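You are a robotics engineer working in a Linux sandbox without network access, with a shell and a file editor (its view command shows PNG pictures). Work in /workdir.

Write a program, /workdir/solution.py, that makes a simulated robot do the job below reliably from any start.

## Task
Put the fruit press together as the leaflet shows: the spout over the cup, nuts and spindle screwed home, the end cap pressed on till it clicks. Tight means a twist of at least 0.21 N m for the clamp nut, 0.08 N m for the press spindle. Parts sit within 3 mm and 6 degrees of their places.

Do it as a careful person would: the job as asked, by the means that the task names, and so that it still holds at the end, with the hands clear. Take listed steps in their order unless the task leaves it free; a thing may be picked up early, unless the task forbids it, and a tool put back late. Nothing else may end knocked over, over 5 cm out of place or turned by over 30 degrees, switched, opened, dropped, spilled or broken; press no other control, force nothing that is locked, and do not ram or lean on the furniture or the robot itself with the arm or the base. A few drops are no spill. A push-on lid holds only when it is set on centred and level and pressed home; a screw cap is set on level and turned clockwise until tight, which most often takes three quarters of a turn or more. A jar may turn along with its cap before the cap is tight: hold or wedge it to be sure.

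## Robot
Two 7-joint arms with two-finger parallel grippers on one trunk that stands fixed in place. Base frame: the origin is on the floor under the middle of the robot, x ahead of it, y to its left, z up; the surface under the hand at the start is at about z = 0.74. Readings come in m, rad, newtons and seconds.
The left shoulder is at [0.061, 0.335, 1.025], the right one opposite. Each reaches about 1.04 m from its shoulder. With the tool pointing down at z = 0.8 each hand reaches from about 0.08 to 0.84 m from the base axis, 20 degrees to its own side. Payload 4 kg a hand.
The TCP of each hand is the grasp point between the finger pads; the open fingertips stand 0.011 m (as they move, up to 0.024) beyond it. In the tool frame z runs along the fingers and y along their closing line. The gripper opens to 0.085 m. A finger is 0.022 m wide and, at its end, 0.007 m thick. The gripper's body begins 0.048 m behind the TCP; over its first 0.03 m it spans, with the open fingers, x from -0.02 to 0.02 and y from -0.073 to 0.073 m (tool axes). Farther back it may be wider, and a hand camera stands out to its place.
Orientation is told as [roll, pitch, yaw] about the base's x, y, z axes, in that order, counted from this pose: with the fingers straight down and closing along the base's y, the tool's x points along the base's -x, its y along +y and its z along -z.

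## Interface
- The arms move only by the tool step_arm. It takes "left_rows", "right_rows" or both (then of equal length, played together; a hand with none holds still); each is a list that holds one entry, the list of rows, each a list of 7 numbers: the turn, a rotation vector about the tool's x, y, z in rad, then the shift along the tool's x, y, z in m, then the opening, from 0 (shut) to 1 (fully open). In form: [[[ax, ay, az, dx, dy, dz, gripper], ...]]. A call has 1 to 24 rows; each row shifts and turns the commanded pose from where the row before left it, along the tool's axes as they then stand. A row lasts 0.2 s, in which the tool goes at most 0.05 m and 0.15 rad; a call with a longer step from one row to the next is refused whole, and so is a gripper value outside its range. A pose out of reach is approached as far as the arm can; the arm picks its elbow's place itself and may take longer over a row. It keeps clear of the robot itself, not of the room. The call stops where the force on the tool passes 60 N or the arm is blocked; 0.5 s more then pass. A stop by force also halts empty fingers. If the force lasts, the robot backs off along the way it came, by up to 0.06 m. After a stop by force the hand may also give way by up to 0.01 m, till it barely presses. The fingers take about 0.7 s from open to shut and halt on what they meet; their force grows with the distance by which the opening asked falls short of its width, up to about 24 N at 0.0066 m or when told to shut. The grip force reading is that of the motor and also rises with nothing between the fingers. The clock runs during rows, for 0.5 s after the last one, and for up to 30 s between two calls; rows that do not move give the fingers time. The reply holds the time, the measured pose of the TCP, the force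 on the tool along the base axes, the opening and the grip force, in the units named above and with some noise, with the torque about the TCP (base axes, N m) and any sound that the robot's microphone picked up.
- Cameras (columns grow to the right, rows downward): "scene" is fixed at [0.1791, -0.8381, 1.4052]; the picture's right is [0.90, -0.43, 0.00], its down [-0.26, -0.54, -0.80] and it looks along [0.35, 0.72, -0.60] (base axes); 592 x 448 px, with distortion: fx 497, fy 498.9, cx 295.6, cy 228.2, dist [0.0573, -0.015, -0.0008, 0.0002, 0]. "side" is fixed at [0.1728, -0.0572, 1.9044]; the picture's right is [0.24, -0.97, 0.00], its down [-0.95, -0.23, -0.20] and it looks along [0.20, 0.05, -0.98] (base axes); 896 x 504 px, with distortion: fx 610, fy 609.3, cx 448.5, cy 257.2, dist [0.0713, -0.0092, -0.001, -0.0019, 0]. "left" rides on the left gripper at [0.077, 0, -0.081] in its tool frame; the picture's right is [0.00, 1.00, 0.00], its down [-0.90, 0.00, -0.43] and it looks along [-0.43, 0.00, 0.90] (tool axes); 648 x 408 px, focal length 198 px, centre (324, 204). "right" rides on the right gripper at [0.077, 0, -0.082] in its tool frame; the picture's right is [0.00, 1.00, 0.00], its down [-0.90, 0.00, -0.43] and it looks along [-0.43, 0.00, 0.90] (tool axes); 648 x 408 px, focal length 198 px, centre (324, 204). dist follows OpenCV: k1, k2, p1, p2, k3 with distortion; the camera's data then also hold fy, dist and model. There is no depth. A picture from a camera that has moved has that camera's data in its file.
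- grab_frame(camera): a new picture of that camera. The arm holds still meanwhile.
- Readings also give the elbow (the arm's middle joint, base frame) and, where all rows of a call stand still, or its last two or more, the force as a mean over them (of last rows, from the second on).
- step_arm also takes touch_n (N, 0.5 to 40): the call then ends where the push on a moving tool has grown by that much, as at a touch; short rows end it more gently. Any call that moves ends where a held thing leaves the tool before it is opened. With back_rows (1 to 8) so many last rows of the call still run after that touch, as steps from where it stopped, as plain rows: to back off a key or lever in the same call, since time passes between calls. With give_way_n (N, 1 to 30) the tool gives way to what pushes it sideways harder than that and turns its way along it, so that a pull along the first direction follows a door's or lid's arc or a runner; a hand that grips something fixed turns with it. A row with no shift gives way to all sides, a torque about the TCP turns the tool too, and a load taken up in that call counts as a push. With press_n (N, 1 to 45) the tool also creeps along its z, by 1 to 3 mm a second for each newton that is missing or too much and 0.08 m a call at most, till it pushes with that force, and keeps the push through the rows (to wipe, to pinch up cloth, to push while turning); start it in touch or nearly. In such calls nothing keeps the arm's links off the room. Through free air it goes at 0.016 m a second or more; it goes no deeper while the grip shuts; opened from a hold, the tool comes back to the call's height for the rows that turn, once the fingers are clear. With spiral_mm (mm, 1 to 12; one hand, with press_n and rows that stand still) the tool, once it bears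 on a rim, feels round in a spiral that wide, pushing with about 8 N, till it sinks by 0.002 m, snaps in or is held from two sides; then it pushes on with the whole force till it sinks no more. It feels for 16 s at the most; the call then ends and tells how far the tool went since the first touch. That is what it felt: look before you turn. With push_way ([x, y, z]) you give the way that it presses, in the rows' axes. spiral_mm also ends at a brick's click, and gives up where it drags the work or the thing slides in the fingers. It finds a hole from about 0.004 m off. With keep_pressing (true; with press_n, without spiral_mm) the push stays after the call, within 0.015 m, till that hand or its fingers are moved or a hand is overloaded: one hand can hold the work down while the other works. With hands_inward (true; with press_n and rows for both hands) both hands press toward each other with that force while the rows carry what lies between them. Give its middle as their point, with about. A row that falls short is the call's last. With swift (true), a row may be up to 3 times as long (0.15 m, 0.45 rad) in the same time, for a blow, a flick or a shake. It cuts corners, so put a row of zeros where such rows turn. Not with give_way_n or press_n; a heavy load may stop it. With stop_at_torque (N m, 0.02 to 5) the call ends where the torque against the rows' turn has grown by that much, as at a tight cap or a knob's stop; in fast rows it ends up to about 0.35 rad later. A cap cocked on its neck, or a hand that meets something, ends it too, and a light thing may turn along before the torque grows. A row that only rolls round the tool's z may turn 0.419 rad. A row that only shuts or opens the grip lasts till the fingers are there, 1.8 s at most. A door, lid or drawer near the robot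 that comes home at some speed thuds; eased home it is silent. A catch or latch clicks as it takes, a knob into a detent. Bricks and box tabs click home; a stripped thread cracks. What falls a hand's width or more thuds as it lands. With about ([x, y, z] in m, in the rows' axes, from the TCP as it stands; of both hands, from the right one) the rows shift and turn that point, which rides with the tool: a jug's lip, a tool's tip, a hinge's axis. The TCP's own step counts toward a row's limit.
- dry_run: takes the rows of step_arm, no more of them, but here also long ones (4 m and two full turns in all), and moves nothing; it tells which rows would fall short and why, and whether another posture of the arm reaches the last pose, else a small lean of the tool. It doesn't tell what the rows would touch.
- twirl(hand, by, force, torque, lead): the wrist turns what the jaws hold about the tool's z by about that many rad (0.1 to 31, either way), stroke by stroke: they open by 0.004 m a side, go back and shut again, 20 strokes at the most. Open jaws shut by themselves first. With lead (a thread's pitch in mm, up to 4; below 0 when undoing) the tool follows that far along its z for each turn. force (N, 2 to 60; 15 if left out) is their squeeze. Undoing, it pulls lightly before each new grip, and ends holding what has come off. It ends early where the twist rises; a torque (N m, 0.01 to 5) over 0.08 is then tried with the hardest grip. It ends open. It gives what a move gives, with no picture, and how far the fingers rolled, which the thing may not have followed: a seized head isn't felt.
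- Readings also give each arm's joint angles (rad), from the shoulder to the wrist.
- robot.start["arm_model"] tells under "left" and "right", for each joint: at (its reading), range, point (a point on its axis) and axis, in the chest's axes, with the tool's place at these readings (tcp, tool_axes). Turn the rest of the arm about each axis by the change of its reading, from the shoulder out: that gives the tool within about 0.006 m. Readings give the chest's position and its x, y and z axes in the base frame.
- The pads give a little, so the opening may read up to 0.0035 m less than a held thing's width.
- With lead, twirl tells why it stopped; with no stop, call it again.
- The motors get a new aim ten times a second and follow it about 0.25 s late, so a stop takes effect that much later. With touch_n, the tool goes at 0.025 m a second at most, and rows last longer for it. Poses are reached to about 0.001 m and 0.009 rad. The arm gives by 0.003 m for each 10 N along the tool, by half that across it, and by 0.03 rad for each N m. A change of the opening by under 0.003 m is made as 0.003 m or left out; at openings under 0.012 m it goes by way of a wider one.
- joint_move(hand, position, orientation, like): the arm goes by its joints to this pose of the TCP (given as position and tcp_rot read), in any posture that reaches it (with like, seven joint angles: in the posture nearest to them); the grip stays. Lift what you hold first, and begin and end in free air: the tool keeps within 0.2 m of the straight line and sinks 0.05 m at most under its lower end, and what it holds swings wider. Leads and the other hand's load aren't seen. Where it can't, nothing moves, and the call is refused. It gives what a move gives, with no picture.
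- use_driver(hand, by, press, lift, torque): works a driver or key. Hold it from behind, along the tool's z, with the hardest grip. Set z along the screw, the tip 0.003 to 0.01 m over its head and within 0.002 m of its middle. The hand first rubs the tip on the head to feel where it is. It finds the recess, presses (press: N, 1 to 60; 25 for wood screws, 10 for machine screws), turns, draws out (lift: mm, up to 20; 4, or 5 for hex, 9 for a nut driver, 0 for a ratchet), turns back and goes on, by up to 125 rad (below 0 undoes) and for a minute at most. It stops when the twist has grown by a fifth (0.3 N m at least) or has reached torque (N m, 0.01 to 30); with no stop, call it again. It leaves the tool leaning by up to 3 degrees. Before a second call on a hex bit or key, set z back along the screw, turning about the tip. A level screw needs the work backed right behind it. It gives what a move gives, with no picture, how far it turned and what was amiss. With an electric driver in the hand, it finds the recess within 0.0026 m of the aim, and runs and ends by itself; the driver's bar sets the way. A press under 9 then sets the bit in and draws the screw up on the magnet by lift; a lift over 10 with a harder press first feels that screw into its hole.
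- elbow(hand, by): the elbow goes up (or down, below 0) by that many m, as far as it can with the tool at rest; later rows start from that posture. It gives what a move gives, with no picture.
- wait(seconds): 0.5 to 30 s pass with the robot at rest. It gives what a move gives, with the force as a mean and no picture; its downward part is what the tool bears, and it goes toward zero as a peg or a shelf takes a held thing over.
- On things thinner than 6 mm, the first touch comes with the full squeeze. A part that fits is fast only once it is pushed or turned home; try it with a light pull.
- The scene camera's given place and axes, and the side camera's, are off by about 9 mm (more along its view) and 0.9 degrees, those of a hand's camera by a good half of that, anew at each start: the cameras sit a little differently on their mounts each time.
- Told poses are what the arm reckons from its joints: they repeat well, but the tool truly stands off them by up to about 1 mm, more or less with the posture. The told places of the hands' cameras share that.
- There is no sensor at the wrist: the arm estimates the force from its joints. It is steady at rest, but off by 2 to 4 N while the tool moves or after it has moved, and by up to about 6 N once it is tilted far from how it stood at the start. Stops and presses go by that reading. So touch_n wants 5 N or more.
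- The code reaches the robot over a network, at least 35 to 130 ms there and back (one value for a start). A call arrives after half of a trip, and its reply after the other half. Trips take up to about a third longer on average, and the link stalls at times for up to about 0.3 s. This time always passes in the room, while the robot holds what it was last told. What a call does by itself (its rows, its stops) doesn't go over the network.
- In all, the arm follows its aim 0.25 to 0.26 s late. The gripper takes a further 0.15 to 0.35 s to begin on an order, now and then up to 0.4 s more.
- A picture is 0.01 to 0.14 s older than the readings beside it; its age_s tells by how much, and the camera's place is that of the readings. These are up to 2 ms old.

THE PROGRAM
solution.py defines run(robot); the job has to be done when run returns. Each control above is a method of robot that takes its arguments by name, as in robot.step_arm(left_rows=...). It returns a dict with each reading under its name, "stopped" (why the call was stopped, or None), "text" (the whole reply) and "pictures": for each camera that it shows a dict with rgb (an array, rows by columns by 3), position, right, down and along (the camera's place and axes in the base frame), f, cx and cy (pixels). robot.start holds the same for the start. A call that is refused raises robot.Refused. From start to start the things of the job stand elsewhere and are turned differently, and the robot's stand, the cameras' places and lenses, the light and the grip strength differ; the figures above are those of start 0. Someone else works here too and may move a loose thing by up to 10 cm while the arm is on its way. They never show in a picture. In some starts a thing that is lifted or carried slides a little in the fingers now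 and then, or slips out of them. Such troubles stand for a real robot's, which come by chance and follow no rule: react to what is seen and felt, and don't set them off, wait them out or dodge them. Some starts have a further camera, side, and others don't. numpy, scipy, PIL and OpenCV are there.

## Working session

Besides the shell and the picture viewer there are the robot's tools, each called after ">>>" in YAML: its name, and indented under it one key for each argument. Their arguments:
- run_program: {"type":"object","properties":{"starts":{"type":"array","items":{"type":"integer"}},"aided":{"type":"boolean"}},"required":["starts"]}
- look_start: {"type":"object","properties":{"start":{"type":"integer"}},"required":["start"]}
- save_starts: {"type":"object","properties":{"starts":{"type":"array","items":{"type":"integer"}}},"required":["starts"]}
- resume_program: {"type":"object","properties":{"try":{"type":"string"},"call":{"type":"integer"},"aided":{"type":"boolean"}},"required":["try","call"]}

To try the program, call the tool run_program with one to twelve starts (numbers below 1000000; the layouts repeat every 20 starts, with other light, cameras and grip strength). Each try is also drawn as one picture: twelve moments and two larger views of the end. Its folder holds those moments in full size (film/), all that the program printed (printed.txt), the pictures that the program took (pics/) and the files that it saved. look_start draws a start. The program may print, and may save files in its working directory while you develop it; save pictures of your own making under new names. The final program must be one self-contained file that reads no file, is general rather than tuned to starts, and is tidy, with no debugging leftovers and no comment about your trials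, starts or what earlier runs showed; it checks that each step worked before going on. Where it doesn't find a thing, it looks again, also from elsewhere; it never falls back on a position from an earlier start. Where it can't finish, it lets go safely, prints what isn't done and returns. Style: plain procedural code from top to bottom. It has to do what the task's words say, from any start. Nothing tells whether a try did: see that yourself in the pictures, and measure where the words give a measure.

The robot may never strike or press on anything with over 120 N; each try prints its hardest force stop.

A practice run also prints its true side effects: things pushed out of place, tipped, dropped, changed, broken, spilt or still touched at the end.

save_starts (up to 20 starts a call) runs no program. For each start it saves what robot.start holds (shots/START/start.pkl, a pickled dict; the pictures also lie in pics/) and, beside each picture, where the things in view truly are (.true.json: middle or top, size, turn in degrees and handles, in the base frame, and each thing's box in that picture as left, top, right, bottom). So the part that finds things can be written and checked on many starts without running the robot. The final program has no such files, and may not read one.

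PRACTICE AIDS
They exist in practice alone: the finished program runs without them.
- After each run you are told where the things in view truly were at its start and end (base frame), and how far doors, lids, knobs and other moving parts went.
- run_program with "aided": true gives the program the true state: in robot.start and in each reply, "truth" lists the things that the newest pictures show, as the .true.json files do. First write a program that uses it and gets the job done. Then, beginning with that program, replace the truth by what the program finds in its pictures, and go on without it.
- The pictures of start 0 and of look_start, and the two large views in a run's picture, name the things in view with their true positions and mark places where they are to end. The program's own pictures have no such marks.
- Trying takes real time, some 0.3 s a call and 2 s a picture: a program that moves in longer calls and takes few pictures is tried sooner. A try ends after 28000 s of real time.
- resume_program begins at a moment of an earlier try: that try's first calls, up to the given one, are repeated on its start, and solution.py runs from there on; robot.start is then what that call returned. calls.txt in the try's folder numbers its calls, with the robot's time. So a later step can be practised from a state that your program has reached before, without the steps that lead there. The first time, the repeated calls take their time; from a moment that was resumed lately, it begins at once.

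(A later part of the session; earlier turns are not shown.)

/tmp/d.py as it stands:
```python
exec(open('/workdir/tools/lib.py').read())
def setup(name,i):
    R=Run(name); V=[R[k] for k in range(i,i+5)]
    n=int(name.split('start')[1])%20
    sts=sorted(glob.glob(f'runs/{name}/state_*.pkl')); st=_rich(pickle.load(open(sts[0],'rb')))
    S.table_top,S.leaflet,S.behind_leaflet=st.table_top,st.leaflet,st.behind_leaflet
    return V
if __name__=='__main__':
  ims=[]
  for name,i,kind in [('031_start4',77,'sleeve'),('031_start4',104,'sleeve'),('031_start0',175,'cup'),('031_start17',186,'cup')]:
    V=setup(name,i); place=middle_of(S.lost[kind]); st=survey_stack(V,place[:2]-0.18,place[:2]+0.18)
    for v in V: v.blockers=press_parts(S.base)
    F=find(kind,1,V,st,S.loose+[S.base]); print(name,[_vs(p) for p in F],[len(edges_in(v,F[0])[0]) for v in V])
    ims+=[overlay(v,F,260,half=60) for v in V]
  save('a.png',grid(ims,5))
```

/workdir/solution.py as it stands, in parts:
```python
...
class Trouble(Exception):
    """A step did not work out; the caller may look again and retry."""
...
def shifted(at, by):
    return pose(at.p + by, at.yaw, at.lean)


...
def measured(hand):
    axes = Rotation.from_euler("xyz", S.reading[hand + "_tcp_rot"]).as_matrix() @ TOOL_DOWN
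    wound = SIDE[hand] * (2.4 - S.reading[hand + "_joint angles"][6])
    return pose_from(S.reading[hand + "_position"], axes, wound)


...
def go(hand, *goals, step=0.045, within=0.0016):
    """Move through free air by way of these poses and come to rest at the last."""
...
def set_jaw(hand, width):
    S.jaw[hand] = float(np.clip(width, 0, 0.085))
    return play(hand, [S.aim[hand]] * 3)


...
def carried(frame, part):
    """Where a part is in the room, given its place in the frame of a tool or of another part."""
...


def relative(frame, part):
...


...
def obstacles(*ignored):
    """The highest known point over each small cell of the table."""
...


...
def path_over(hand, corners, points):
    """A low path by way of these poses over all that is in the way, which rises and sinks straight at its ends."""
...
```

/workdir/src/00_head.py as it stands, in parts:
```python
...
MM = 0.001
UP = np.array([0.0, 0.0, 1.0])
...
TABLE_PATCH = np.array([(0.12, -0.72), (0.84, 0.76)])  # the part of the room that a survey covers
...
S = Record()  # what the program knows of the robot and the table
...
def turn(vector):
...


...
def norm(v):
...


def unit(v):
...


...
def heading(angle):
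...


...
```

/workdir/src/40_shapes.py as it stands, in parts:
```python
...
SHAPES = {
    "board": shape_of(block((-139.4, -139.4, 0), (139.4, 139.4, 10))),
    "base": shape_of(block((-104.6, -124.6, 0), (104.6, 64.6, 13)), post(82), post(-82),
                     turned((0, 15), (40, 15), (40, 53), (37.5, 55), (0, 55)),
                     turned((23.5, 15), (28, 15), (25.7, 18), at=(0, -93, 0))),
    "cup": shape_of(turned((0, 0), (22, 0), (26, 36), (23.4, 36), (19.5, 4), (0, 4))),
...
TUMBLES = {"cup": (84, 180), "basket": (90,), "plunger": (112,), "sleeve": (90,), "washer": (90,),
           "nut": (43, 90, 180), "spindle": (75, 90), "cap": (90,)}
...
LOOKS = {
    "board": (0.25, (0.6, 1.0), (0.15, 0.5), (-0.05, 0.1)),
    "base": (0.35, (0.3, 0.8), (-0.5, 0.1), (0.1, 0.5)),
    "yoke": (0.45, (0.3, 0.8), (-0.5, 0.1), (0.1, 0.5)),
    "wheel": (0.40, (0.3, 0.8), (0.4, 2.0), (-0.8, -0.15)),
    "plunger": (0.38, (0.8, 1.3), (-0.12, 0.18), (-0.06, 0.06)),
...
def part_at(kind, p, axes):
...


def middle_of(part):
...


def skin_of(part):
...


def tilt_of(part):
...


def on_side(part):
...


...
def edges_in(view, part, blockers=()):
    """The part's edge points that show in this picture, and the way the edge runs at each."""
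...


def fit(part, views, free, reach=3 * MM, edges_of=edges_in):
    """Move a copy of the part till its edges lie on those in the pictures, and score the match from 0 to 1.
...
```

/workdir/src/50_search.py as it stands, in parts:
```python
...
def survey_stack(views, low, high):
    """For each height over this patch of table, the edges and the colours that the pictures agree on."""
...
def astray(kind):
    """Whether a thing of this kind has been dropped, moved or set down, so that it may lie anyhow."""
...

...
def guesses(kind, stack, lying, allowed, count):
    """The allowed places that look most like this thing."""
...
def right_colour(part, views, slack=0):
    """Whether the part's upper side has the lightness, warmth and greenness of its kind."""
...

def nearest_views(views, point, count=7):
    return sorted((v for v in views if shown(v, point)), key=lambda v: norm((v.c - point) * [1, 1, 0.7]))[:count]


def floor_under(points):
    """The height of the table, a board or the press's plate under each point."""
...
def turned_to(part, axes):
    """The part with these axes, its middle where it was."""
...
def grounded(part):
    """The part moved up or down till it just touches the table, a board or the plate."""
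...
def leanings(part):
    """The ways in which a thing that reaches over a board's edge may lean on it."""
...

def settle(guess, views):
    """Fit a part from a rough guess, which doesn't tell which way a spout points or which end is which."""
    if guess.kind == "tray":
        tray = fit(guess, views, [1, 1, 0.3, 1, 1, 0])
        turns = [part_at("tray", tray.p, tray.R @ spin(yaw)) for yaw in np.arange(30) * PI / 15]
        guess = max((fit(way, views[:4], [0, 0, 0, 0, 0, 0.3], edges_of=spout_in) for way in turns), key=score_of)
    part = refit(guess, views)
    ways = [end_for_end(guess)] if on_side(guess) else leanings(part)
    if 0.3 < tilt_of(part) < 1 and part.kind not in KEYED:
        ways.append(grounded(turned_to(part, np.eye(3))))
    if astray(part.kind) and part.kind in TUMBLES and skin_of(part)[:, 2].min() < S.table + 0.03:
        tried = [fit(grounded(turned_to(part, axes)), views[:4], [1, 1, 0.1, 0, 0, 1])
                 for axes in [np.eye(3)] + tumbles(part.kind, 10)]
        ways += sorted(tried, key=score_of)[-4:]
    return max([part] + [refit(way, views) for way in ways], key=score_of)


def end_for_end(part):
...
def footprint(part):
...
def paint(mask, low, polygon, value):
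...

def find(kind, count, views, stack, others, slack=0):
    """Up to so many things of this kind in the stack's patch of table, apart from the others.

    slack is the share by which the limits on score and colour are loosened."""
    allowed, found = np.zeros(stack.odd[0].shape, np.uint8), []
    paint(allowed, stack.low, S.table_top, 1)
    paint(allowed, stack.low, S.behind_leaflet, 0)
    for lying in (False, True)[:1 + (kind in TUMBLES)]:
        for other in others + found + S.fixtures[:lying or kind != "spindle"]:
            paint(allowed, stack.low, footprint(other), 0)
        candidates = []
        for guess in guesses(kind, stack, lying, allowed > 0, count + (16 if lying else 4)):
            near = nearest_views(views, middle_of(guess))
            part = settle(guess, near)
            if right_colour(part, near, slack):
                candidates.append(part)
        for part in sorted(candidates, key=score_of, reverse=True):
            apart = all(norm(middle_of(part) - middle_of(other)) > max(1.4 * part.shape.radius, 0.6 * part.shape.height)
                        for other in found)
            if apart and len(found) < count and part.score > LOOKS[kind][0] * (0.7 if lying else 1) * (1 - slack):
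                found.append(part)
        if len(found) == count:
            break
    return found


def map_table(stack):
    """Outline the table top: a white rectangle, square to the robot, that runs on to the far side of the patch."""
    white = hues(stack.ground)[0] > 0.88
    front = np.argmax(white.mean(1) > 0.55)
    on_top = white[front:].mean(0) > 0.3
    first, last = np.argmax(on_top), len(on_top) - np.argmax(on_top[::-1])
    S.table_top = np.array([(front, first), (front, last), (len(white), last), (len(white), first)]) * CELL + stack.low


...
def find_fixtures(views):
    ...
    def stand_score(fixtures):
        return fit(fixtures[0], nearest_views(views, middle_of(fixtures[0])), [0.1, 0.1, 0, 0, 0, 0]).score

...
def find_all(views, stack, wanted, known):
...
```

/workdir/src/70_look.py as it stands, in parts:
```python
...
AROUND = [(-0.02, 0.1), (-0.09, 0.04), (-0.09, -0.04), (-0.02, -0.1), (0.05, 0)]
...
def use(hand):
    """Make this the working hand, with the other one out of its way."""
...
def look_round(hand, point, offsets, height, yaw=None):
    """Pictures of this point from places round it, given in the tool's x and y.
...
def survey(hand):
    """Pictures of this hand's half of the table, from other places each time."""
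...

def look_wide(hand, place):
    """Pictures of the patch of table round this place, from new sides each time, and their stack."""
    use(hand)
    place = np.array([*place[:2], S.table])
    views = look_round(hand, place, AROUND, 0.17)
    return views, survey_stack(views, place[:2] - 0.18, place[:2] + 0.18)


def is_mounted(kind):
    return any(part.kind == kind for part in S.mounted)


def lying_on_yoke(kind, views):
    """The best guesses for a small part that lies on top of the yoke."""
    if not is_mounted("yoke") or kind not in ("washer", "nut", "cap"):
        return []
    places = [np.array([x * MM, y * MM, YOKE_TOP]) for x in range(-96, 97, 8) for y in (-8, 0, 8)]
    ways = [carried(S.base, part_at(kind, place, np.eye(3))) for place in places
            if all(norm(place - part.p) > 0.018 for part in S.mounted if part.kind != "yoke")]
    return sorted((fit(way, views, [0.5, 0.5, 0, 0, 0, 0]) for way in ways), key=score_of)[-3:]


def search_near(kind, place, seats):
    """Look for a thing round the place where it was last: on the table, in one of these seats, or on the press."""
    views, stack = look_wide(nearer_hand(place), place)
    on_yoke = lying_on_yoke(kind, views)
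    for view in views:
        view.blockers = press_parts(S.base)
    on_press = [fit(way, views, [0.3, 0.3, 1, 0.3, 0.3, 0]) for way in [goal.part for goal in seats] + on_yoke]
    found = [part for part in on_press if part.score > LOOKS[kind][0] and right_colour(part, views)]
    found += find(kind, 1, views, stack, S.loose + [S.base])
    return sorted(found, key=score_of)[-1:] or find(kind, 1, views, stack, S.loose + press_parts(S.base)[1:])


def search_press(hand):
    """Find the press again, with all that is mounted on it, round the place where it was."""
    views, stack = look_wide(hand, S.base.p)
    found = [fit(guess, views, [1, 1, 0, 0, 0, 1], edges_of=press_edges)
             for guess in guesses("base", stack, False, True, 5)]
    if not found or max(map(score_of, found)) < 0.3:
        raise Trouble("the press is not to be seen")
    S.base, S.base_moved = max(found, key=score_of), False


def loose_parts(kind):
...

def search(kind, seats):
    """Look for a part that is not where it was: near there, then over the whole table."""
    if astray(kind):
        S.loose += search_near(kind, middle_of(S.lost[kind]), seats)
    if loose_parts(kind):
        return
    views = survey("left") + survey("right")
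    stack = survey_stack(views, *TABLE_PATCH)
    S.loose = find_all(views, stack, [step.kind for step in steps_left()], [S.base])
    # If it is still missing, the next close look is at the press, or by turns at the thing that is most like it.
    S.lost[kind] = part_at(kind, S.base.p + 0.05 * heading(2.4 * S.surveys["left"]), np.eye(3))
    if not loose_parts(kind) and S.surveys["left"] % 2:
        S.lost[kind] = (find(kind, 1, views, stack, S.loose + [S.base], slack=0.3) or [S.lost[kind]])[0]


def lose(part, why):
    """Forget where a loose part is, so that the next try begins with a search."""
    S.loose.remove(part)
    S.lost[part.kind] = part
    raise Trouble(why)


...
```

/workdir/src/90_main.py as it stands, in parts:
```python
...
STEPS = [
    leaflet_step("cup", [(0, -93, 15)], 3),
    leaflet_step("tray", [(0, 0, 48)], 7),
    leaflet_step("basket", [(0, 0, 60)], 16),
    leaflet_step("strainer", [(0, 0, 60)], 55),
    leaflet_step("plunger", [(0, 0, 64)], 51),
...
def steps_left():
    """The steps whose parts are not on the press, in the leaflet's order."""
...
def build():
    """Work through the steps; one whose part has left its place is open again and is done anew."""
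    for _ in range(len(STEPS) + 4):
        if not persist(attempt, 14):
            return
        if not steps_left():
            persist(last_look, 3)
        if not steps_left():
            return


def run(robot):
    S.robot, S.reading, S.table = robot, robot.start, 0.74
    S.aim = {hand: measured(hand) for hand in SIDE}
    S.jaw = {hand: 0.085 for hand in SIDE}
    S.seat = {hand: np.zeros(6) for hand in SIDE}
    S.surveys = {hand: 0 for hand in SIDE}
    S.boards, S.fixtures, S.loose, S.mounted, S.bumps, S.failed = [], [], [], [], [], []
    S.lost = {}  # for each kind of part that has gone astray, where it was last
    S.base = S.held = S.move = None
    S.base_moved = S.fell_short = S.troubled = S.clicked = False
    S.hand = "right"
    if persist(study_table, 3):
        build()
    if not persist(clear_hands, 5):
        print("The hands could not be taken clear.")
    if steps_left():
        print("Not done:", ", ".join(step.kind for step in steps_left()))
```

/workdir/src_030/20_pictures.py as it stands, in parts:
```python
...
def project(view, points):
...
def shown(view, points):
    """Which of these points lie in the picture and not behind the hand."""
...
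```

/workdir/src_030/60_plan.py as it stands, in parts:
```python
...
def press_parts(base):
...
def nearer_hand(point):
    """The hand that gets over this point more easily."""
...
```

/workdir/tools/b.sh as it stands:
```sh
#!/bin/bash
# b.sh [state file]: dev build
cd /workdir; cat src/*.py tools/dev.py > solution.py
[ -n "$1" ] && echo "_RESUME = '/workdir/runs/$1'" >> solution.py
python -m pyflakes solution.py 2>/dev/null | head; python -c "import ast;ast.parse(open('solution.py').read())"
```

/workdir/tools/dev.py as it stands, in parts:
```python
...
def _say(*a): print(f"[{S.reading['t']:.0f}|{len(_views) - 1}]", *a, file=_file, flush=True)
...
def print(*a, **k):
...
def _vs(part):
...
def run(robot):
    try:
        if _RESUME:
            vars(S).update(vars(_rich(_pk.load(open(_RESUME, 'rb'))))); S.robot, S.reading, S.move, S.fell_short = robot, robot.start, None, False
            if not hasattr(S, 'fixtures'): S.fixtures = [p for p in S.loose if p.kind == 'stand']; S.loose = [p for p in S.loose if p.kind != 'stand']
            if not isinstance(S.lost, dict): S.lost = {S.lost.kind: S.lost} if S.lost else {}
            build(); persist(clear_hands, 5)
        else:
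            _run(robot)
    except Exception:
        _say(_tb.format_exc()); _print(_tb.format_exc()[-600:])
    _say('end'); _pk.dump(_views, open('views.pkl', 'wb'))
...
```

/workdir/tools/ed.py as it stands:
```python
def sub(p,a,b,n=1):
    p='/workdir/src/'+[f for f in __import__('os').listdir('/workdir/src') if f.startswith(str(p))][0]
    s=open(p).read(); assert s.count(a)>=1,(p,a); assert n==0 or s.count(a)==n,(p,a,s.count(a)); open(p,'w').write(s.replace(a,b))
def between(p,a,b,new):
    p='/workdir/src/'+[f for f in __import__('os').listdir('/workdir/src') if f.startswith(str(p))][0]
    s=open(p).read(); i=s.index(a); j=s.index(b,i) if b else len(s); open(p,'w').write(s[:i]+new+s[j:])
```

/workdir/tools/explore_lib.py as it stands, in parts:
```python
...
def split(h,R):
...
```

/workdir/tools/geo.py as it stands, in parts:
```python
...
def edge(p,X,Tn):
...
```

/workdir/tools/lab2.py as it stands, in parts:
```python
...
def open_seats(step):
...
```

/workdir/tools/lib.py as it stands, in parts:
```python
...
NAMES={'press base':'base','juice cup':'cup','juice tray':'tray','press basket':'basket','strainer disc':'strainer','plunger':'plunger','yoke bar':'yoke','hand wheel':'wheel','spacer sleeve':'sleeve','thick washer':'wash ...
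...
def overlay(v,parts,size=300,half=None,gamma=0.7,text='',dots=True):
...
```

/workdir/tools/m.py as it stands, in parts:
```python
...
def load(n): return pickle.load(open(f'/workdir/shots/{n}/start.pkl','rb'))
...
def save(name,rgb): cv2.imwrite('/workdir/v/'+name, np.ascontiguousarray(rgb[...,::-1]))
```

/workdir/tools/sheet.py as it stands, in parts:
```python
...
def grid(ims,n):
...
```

```bash
cd /workdir && rm -rf src_031 && cp -r src src_031 && cat > /tmp/e1.py <<'E'
exec(open('/workdir/tools/ed.py').read())
sub(50,'''def settle(guess, views):''','''def slumped(part):
    """A thing on its side, tipped along its length till it rests lowest, as it does across a board's edge."""
    hinge = unit(np.cross(UP, part.R[:, 2]))
    ways = [grounded(turned_to(part, turn(tip * hinge) @ part.R)) for tip in np.linspace(-0.45, 0.45, 19)]
    return min(ways, key=lambda way: middle_of(way)[2])


def settle(guess, views):''')
sub(50,'''    ways = [end_for_end(guess)] if on_side(guess) else leanings(part)
''','''    ways = [end_for_end(guess)] if on_side(guess) else leanings(part)
    if on_side(guess) and np.ptp(floor_under(skin_of(guess))) > 0:
        ways += [slumped(guess), slumped(end_for_end(guess))]
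''')
sub(70,'''def look_wide(hand, place):
    """Pictures of the patch of table round this place, from new sides each time, and their stack."""
    use(hand)
    place = np.array([*place[:2], S.table])
    views = look_round(hand, place, AROUND, 0.17)
    return views, survey_stack(views, place[:2] - 0.18, place[:2] + 0.18)
''','''def look_wide(hand, place):
    """Pictures of the patch of table round this place, from new sides each time."""
    use(hand)
    return look_round(hand, np.array([*place[:2], S.table]), AROUND, 0.17)


def stack_round(place, views):
    return survey_stack(views, place[:2] - 0.18, place[:2] + 0.18)


def rub_out(views, loose):
    """Blank the leaflet and the edges of all known things in these pictures, so that none is taken for a lost part."""
    press = press_parts(S.base)
    for view in views:
        strokes = [edges_in(view, thing, [other for other in press if other is not thing])
                   for thing in S.boards + S.fixtures + press + loose]
        points, along = (np.vstack(half) for half in zip(*strokes))
        ends = project(view, points[:, None] + along[:, None] * [[-3 * MM], [3 * MM]])
        cv2.polylines(view.clear, ends.round().astype(np.int32), False, 0, 4)
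        sheet = project(view, S.leaflet[(S.leaflet - view.c) @ view.C[:, 2] > 0.02])
        if len(sheet):
            cv2.fillConvexPoly(view.clear, cv2.convexHull(sheet.round().astype(np.int32)), 0)
        view.edges, view.blockers = view.edges * view.clear[..., None], press
''')
E
python /tmp/e1.py; cat > /tmp/f.py <<'E'
exec(open('/tmp/d.py').read().split("if __name__")[0])
SHAPES['spare']=SHAPES['cap']
G=[g for g in pickle.load(open('v/searches.pkl','rb')) if len(g[1])==5]
SEL=[('023_start27',4),('024_start27',10),('025_start35',123),('025_start39',94),('026_start30',50),('026_start30',70),('026_start34',51),('026_start34',113),('026_start38',27),('026_start38',114),('028_start56',53),('031_start0',124),('031_start0',175),('031_start0',184),('031_start0',252),('031_start138',104),('031_start138',113),('031_start138',181),('031_start138',199),('031_start17',126),('031_start17',186),('031_start17',195),('031_start17',295),('031_start4',77),('031_start4',86),('031_start4',104),('031_start4',122),('031_start6',130),('031_start6',183),('031_start6',202),('031_start6',212),('031_start6',271)]
for name,g,kind in [g for g in G if (g[0],g[1][0]) in SEL][int(sys.argv[1])::2]:
    t0=time.time(); V=setup(name,g[0]); place=middle_of(S.lost[kind]); S.loose=[p for p in S.loose if p.kind!='spare']
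    rub_out(V,S.loose); st=stack_round(place,V)
    T=[np.array(t['centre']) for v in V for t in v.truth if NAMES.get(t['name'])==kind]
    allowed=np.zeros(st.odd[0].shape,np.uint8); paint(allowed,st.low,S.table_top,1); paint(allowed,st.low,S.behind_leaflet,0)
    for o in S.loose+press_parts(S.base)[1:]: paint(allowed,st.low,footprint(o),0)
    C=[]
    for lying in (False,True)[:1+(kind in TUMBLES)]:
        for n,gu in enumerate(guesses(kind,st,lying,allowed>0,17 if lying else 5)):
            near=nearest_views(V,middle_of(gu)); p=settle(gu,near); p.n=sum(len(edges_in(v,p)[0]) for v in near); p.col=right_colour(p,near); p.g=('L' if lying else 'U')+str(n)
            p.err=min(norm(middle_of(p)-t) for t in T); C.append(p)
    f=lambda p:f"{p.g} s{p.score:.2f} n{p.n} t{np.degrees(tilt_of(p)):.0f} e{p.err*1e3:.0f}{'' if p.col else ' NOCOL'}"
    C.sort(key=lambda p:-p.score)
    print(name,g[0],kind,f'{time.time()-t0:.0f}s TRUE',[f(p) for p in C if p.err<0.012][:2],'FALSE',[f(p) for p in C if p.err>=0.012 and p.col][:2],flush=True)
E
(python /tmp/f.py 0 > /tmp/f0.txt 2>&1 & python /tmp/f.py 1 > /tmp/f1.txt 2>&1; wait); sort /tmp/f0.txt /tmp/f1.txt | tr -d "'"
```

```text
023_start27 4 washer 11s TRUE [U0 s0.73 n306 t0 e1, L2 s0.73 n306 t0 e1] FALSE [U1 s0.25 n168 t0 e14]
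024_start27 10 washer 8s TRUE [L1 s0.68 n249 t0 e1, U0 s0.68 n249 t0 e1] FALSE []
025_start35 123 nut 16s TRUE [L1 s0.61 n177 t0 e1, L2 s0.59 n256 t0 e1] FALSE [L3 s0.17 n120 t90 e124, U3 s0.16 n119 t90 e124]
025_start39 94 yoke 4s TRUE [] FALSE []
026_start30 50 strainer 2s TRUE [U0 s0.70 n595 t0 e1] FALSE [U2 s0.08 n582 t9 e31]
026_start30 70 plunger 16s TRUE [U0 s0.70 n864 t0 e0] FALSE [U4 s0.16 n575 t112 e86, L14 s0.14 n616 t112 e20]
026_start34 113 washer 7s TRUE [U0 s0.66 n307 t0 e1, L7 s0.66 n307 t0 e1] FALSE [U1 s0.12 n261 t90 e18, L12 s0.11 n134 t90 e116]
026_start34 51 strainer 3s TRUE [U0 s0.67 n553 t12 e1] FALSE [U3 s0.12 n469 t33 e80]
026_start38 114 washer 4s TRUE [U0 s0.75 n302 t0 e0, L6 s0.75 n302 t0 e0] FALSE [U2 s0.13 n25 t0 e187]
026_start38 27 cup 7s TRUE [L3 s0.67 n738 t0 e1, U0 s0.67 n738 t0 e1] FALSE [L4 s0.43 n101 t84 e184, U4 s0.19 n240 t89 e74]
028_start56 53 strainer 2s TRUE [U0 s0.63 n615 t0 e0] FALSE [U4 s0.14 n285 t0 e151]
031_start0 124 washer 10s TRUE [] FALSE []
031_start0 175 cup 20s TRUE [L13 s0.59 n596 t0 e1, U0 s0.59 n597 t0 e1] FALSE [L0 s0.19 n629 t84 e141, L4 s0.18 n630 t84 e141]
031_start0 184 cup 15s TRUE [U3 s0.58 n139 t0 e1, L6 s0.58 n139 t0 e1] FALSE [L1 s0.29 n326 t93 e131, L15 s0.28 n310 t98 e260]
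031_start0 252 cup 18s TRUE [U1 s0.58 n143 t0 e1] FALSE [L9 s0.30 n297 t84 e191, L5 s0.29 n266 t84 e208]
031_start138 104 washer 5s TRUE [L2 s0.69 n183 t0 e0, U0 s0.69 n183 t0 e0] FALSE [L4 s0.20 n149 t90 e20]
031_start138 113 washer 4s TRUE [U0 s0.62 n64 t0 e0, L0 s0.62 n64 t0 e0] FALSE [U3 s0.18 n38 t90 e270, L9 s0.15 n58 t90 e325]
031_start138 181 wheel 2s TRUE [U0 s0.00 n0 t19 e1 NOCOL] FALSE []
031_start138 199 cap 7s TRUE [L8 s0.61 n232 t0 e1, U0 s0.61 n232 t0 e1] FALSE [U2 s0.17 n46 t90 e242, L13 s0.15 n83 t90 e122]
031_start17 126 washer 6s TRUE [] FALSE [L13 s0.06 n20 t73 e239]
031_start17 186 cup 17s TRUE [U0 s0.63 n632 t0 e0] FALSE [U4 s0.44 n310 t84 e109, L9 s0.40 n194 t83 e206]
031_start17 195 cup 13s TRUE [] FALSE [L12 s0.18 n121 t86 e223, L1 s0.17 n220 t82 e229]
031_start17 295 cup 20s TRUE [U0 s0.69 n734 t0 e0] FALSE [U3 s0.53 n124 t84 e130, L0 s0.50 n126 t84 e124]
031_start4 104 sleeve 11s TRUE [] FALSE [U0 s0.44 n130 t90 e219, U2 s0.39 n165 t86 e212]
031_start4 122 sleeve 10s TRUE [] FALSE [L6 s0.43 n71 t90 e218, U0 s0.41 n46 t90 e218]
031_start4 77 sleeve 10s TRUE [U4 s0.46 n401 t77 e1] FALSE [L6 s0.61 n26 t0 e180, U2 s0.26 n279 t90 e127]
031_start4 86 sleeve 11s TRUE [U0 s0.42 n200 t75 e2] FALSE [L10 s0.24 n159 t90 e29, U3 s0.22 n308 t90 e127]
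031_start6 130 washer 6s TRUE [] FALSE [L2 s0.09 n22 t0 e324]
031_start6 183 cap 10s TRUE [U0 s0.53 n201 t0 e1, L4 s0.53 n201 t0 e1] FALSE [U3 s0.09 n64 t90 e40]
031_start6 202 cup 19s TRUE [U0 s0.58 n530 t0 e0] FALSE [U4 s0.25 n154 t89 e245, U1 s0.22 n482 t84 e22]
031_start6 212 cup 16s TRUE [] FALSE [L14 s0.25 n272 t84 e381, U4 s0.15 n343 t104 e279]
031_start6 271 cup 22s TRUE [U0 s0.63 n580 t0 e0, L5 s0.62 n634 t0 e0] FALSE [L15 s0.37 n76 t87 e196, L3 s0.31 n84 t84 e195]
```

```bash
cd /workdir && cat > /tmp/e2.py <<'E'
exec(open('/workdir/tools/ed.py').read())
sub(50,'''def nearest_views(views, point, count=7):
    return sorted((v for v in views if shown(v, point)), key=lambda v: norm((v.c - point) * [1, 1, 0.7]))[:count]
''','''def nearest_views(views, part, count=7):
    showing = [view for view in views if shown(view, skin_of(part)).mean() > 0.4]
    return sorted(showing, key=lambda view: norm((view.c - middle_of(part)) * [1, 1, 0.7]))[:count]
''')
sub(50,'nearest_views(views, middle_of(guess))','nearest_views(views, guess)')
sub(50,'nearest_views(views, middle_of(fixtures[0]))','nearest_views(views, fixtures[0])')
E
python /tmp/e2.py; cat > /tmp/g.py <<'E'
exec(open('/tmp/d.py').read().split("if __name__")[0])
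ims=[]
for name,i,kind in [('031_start17',186,'cup'),('031_start17',295,'cup'),('031_start4',104,'sleeve'),('026_start38',27,'cup'),('025_start39',94,'yoke')]:
    V=setup(name,i); place=middle_of(S.lost[kind]); rub_out(V,S.loose); st=stack_round(place,V)
    T=[np.array(t['centre']) for v in V for t in v.truth if NAMES.get(t['name'])==kind]
    allowed=np.zeros(st.odd[0].shape,np.uint8); paint(allowed,st.low,S.table_top,1); paint(allowed,st.low,S.behind_leaflet,0)
    for o in S.loose+press_parts(S.base)[1:]: paint(allowed,st.low,footprint(o),0)
    C=[]
    for lying in (False,True)[:1+(kind in TUMBLES)]:
        for n,gu in enumerate(guesses(kind,st,lying,allowed>0,6 if lying else 5)):
            near=nearest_views(V,gu); p=settle(gu,near)
            if min(norm(middle_of(p)-t) for t in T)>0.012 and right_colour(p,near): C.append(p)
    p=max(C,key=score_of) if C else S.lost[kind]; print(name,_vs(p),[len(edges_in(v,p)[0]) for v in V],[q.kind for q in S.loose])
    for v in V:
        v.rgb=v.rgb.copy(); v.rgb[v.clear==0]=v.rgb[v.clear==0]*[0.6,0.6,1]
    ims+=[overlay(v,[p],240,half=70 if kind!='yoke' else 140) for v in V]
save('a.png',grid(ims,5))
E
python /tmp/g.py
```

```text
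031_start17 cup@[603.436 317.457 772.094] tilt 84 s0.39 err[52.559 96.401  0.976] T0 [54, 98, 61, 43, 99] []
031_start17 cup@[605.033 109.39  777.092] tilt 84 s0.53 err[  55.012 -118.152    5.973] T0 [0, 0, 0, 0, 124] []
031_start4 sleeve@[452.018 178.062 751.044] tilt 90 s0.44 err[ 103.517  155.053 -113.956] T0 [36, 33, 30, 31, 18] ['yoke', 'wheel', 'washer', 'washer', 'nut', 'nut', 'cap', 'spindle']
026_start38 cup@[ 262.471 -379.364  772.051] tilt 84 s0.21 err[-180.555  -22.492    5.933] T0 [38, 54, 22, 0, 24] ['yoke', 'wheel', 'plunger', 'strainer', 'basket', 'tray', 'washer', 'washer', 'nut', 'nut', 'cap', 'sleeve', 'sleeve', 'spindle']
025_start39 yoke@[614.683 435.391 750.   ] tilt 0 s0.00 err[-1.317 -0.609  0.   ] T0 dyaw1.0 [0, 0, 0, 0, 0] ['wheel', 'washer', 'washer', 'nut', 'nut', 'cap', 'spindle', 'yoke']
```

View /workdir/v/a.png

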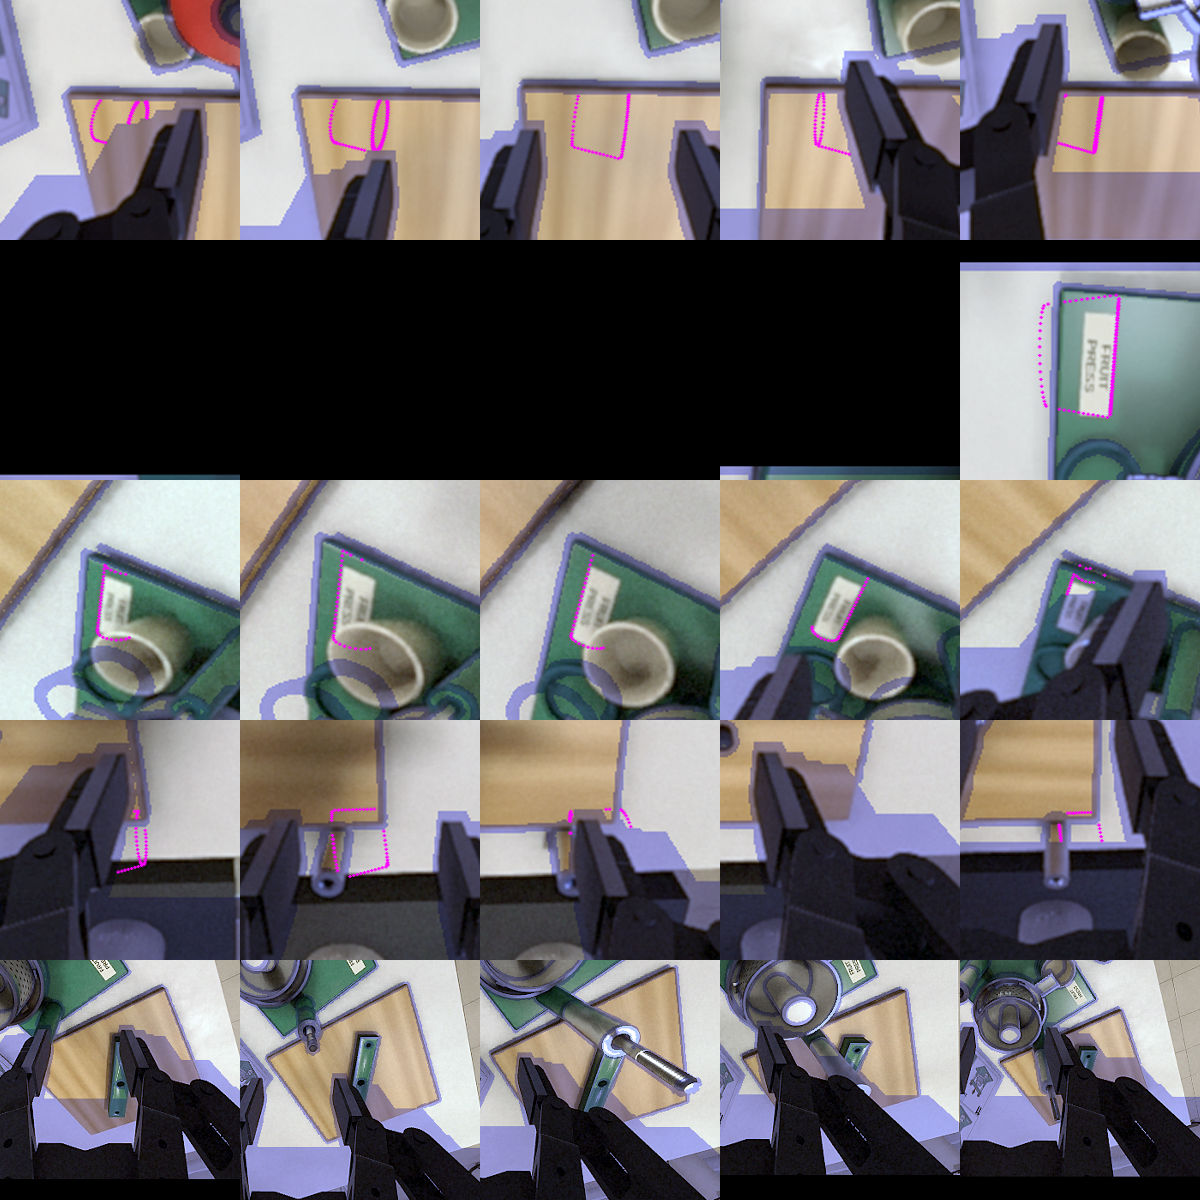

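```bash
cd /workdir && cat > /tmp/e3.py <<'E'
exec(open('/workdir/tools/ed.py').read())
between(50,'def find(kind, count','def map_table','''def sightings(kind, count, views, stack, others, lying, slack=0):
    """What looks like a thing of this kind, upright or lying, in the stack's patch of table apart from the others.

    slack is the share by which the limits on score and colour are loosened."""
    allowed, found = np.zeros(stack.odd[0].shape, np.uint8), []
    paint(allowed, stack.low, S.table_top, 1)
    paint(allowed, stack.low, S.behind_leaflet, 0)
    for other in others + S.fixtures[:lying or kind != "spindle"]:
        paint(allowed, stack.low, footprint(other), 0)
    for guess in guesses(kind, stack, lying, allowed > 0, count + (16 if lying else 4)):
        near = nearest_views(views, guess)
        part = settle(guess, near)
        if part.score > LOOKS[kind][0] * (0.7 if lying else 1) * (1 - slack) and right_colour(part, near, slack):
            found.append(part)
    return found


def postures(kind):
    """Whether to look for it lying: first no, then yes if a thing of this kind can lie on its side."""
    return (False, True) if kind in TUMBLES else (False,)


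def find(kind, count, views, stack, others, slack=0):
    """Up to so many things of this kind; upright ones come first."""
    found = []
    for lying in postures(kind):
        for part in sorted(sightings(kind, count, views, stack, others + found, lying, slack), key=score_of)[::-1]:
            spacing = max(1.4 * part.shape.radius, 0.6 * part.shape.height)
            if len(found) < count and all(norm(middle_of(part) - middle_of(other)) > spacing for other in found):
                found.append(part)
        if len(found) == count:
            break
    return found


''')
between(70,'def search_near(','def search_press','''def certainty(part, views):
    """The part's score, cut by how little of it these pictures show."""
    seen = sum(len(edges_in(view, part)[0]) for view in views)
    return part.score * seen / (seen + len(part.shape.points))


def search_near(kind, place, seats):
    """Look for a thing round the place where it was last: in one of these seats, on the press or on the table."""
    views = look_wide(nearer_hand(place), place)
    on_yoke = lying_on_yoke(kind, views)
    for view in views:
        view.blockers = press_parts(S.base)
    on_press = [fit(way, views, [0.3, 0.3, 1, 0.3, 0.3, 0]) for way in [goal.part for goal in seats] + on_yoke]
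    found = [(certainty(part, views), part) for part in on_press
             if part.score > LOOKS[kind][0] and right_colour(part, views)]
    rub_out(views, S.loose)
    stack = stack_round(place, views)
    found += [(certainty(part, views), part) for lying in postures(kind)
              for part in sightings(kind, 1, views, stack, S.loose + press_parts(S.base)[1:], lying)]
    sure, best = max(found, key=lambda option: option[0], default=(0, None))
    return [best] if sure > 0.65 * LOOKS[kind][0] else []


''')
sub(70,'''    views, stack = look_wide(hand, S.base.p)
''','''    views = look_wide(hand, S.base.p)
''')
sub(70,'guesses("base", stack, False, True, 5)','guesses("base", stack_round(S.base.p, views), False, True, 5)')
between(70,'def search(kind, seats)','def lose(','''def search(kind, seats):
    """Look for a part that is not where it was: near there, then over the whole table.

    Every third search goes straight to the whole table, so that things that only look like it can't lead it off."""
    S.searches += 1
    if astray(kind) and S.searches % 3:
        S.loose += search_near(kind, middle_of(S.lost[kind]), seats)
    if loose_parts(kind):
        return
    views = survey("left") + survey("right")
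    rub_out(views, [])
    stack, on_press = survey_stack(views, *TABLE_PATCH), press_parts(S.base)[1:]
    S.loose, S.searches = find_all(views, stack, [step.kind for step in steps_left()], on_press), 0
    # If it is still missing, the next close look is at the press, or by turns at the thing that is most like it.
    S.lost[kind] = part_at(kind, S.base.p + 0.05 * heading(2.4 * S.surveys["left"]), np.eye(3))
    if not loose_parts(kind) and S.surveys["left"] % 2:
        S.lost[kind] = (find(kind, 1, views, stack, S.loose + on_press, slack=0.3) or [S.lost[kind]])[0]


''')
sub(90,'''    S.base = S.held = S.move = None
''','''    S.searches = 0  # how often the part of this step has been searched for in a row
    S.base = S.held = S.move = None
''')
sub(90,'''    for _ in range(len(STEPS) + 4):
''','''    for _ in range(len(STEPS) + 4):
        S.searches = 0
''')
E
python /tmp/e3.py; cat > /tmp/f.py <<'E'
exec(open('/tmp/d.py').read().split("if __name__")[0])
SHAPES['spare']=SHAPES['cap']
G=[g for g in pickle.load(open('v/searches.pkl','rb')) if len(g[1])==5]
SEL=[('023_start27',4),('024_start27',10),('025_start35',123),('026_start30',50),('026_start30',70),('026_start34',51),('026_start34',113),('026_start38',27),('026_start38',114),('028_start56',53),('031_start0',124),('031_start0',175),('031_start0',184),('031_start0',252),('031_start138',104),('031_start138',113),('031_start138',181),('031_start138',199),('031_start17',126),('031_start17',186),('031_start17',195),('031_start17',295),('031_start4',77),('031_start4',86),('031_start4',104),('031_start4',122),('031_start6',130),('031_start6',183),('031_start6',202),('031_start6',212),('031_start6',271)]
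_c=certainty
for name,g,kind in [g for g in G if (g[0],g[1][0]) in SEL or g[0]>'032'][int(sys.argv[1])::2]:
    if len(sys.argv)>2 and name<sys.argv[2]: continue
    t0=time.time(); V=setup(name,g[0]); place=middle_of(S.lost[kind]); S.loose=[p for p in S.loose if p.kind!='spare']
    T=[np.array(t['centre']) for v in V for t in v.truth if NAMES.get(t['name'])==kind]
    look_wide=lambda *a:V; C=[]
    def certainty(p,views): p.c=_c(p,views); p.err=min([norm(middle_of(p)-t) for t in T]+[9]); C.append(p); return p.c
    r=search_near(kind,place,open_seats(next(s for s in STEPS if s.kind==kind)))
    f=lambda p:f"c{p.c:.2f} s{p.score:.2f} t{np.degrees(tilt_of(p)):.0f} e{p.err*1e3:.0f}"
    C.sort(key=lambda p:-p.c)
    print(name,g[0],kind,f'{time.time()-t0:.0f}s d{min([norm((t-place)[:2]) for t in T]+[9])*1e3:.0f}','NONE' if not r else 'ok' if r[0].err<0.012 else 'WRONG',[f(p) for p in C if p.err<0.012][:1],'F',[f(p) for p in C if p.err>=0.012][:1],flush=True)
E
(python /tmp/f.py 0 > /tmp/f0.txt 2>&1 & python /tmp/f.py 1 > /tmp/f1.txt 2>&1; wait); sort /tmp/f0.txt /tmp/f1.txt | tr -d "'"
```

```text
023_start27 4 washer 11s d0 ok [c0.57 s0.73 t0 e1] F []
024_start27 10 washer 9s d37 ok [c0.51 s0.68 t0 e1] F []
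025_start35 123 nut 14s d68 ok [c0.43 s0.61 t0 e1] F []
026_start30 50 strainer 2s d68 ok [c0.55 s0.70 t0 e1] F []
026_start30 70 plunger 15s d25 ok [c0.57 s0.70 t0 e0] F []
026_start34 113 washer 6s d2 ok [c0.52 s0.66 t0 e1] F []
026_start34 51 strainer 3s d57 ok [c0.53 s0.67 t12 e1] F []
026_start38 114 washer 4s d3 ok [c0.59 s0.75 t0 e0] F []
026_start38 27 cup 8s d5 ok [c0.53 s0.67 t0 e1] F []
028_start56 53 strainer 2s d48 ok [c0.50 s0.63 t0 e0] F []
031_start0 124 washer 10s d32 ok [c0.46 s0.63 t1 e1] F []
031_start0 175 cup 20s d63 ok [c0.45 s0.59 t0 e1] F []
031_start0 184 cup 16s d216 ok [c0.25 s0.58 t0 e1] F [c0.20 s0.29 t93 e131]
031_start0 252 cup 20s d173 ok [c0.31 s0.58 t0 e1] F [c0.17 s0.27 t84 e192]
031_start138 104 washer 6s d46 ok [c0.48 s0.69 t0 e0] F [c0.13 s0.20 t90 e20]
031_start138 113 washer 6s d192 ok [c0.27 s0.62 t0 e0] F []
031_start138 181 wheel 2s d1 ok [c0.55 s0.71 t0 e0] F []
031_start138 199 cap 8s d87 ok [c0.50 s0.61 t0 e1] F []
031_start17 126 washer 8s d32 ok [c0.42 s0.59 t1 e0] F []
031_start17 186 cup 21s d64 ok [c0.49 s0.63 t0 e0] F [c0.26 s0.39 t84 e110]
031_start17 195 cup 15s d265 NONE [] F []
031_start17 295 cup 20s d48 ok [c0.55 s0.69 t0 e0] F [c0.21 s0.53 t84 e130]
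031_start4 104 sleeve 12s d217 WRONG [] F [c0.28 s0.44 t90 e219]
031_start4 122 sleeve 10s d246 NONE [] F [c0.20 s0.43 t90 e218]
031_start4 77 sleeve 10s d2 ok [c0.38 s0.46 t77 e1] F [c0.14 s0.61 t0 e180]
031_start4 86 sleeve 12s d116 ok [c0.30 s0.42 t75 e2] F []
031_start6 130 washer 8s d82 ok [c0.46 s0.63 t1 e1] F [c0.16 s0.24 t90 e311]
031_start6 183 cap 10s d0 ok [c0.43 s0.53 t0 e1] F []
031_start6 202 cup 19s d75 ok [c0.42 s0.55 t0 e0] F []
031_start6 212 cup 18s d226 NONE [] F []
031_start6 271 cup 21s d62 ok [c0.48 s0.62 t0 e0] F [c0.14 s0.28 t90 e160]
```

```bash
cd /workdir && cat > tools/lab3.py <<'E'


# ---- lab: let go of some parts on the way to the press
_line_up, _plan, _rng = line_up, None, None
def line_up(hand, goal):
    global _plan, _rng
    if _plan is None:
        _rng = np.random.default_rng(int(S.base.p[0] * 50) * 100 + int(abs(S.base.p[1]) * 50) + _SEED)
        _plan = [s.kind for s in steps_left() if _rng.random() < (0.3 if s in STEPS[:5] else 0.55)]; _say('LAB plan', _plan)
    if S.held.kind in _plan:
        _plan.remove(S.held.kind)
        path = path_over(hand, [S.aim[hand], shifted(goal.at, goal.above * UP)], obstacles())
        k = int(_rng.uniform(0.05, 0.7) * len(path))
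        go(hand, *path[:k + 1]); set_jaw(hand, min(0.085, S.grip.width + 0.012))
        part, S.held = carried(measured(hand), S.held), None; S.lost[part.kind] = part
        raise Trouble(f'LAB drop {part.kind} at {relative(S.base, part).p * 1e3}')
    return _line_up(hand, goal)
_SEED = 0
E
sed -i "s/^            build(); persist/            S.searches = getattr(S, 'searches', 0); build(); persist/" tools/dev.py; tools/b.sh; cat tools/lab3.py >> solution.py
```

```text
(no output)
```

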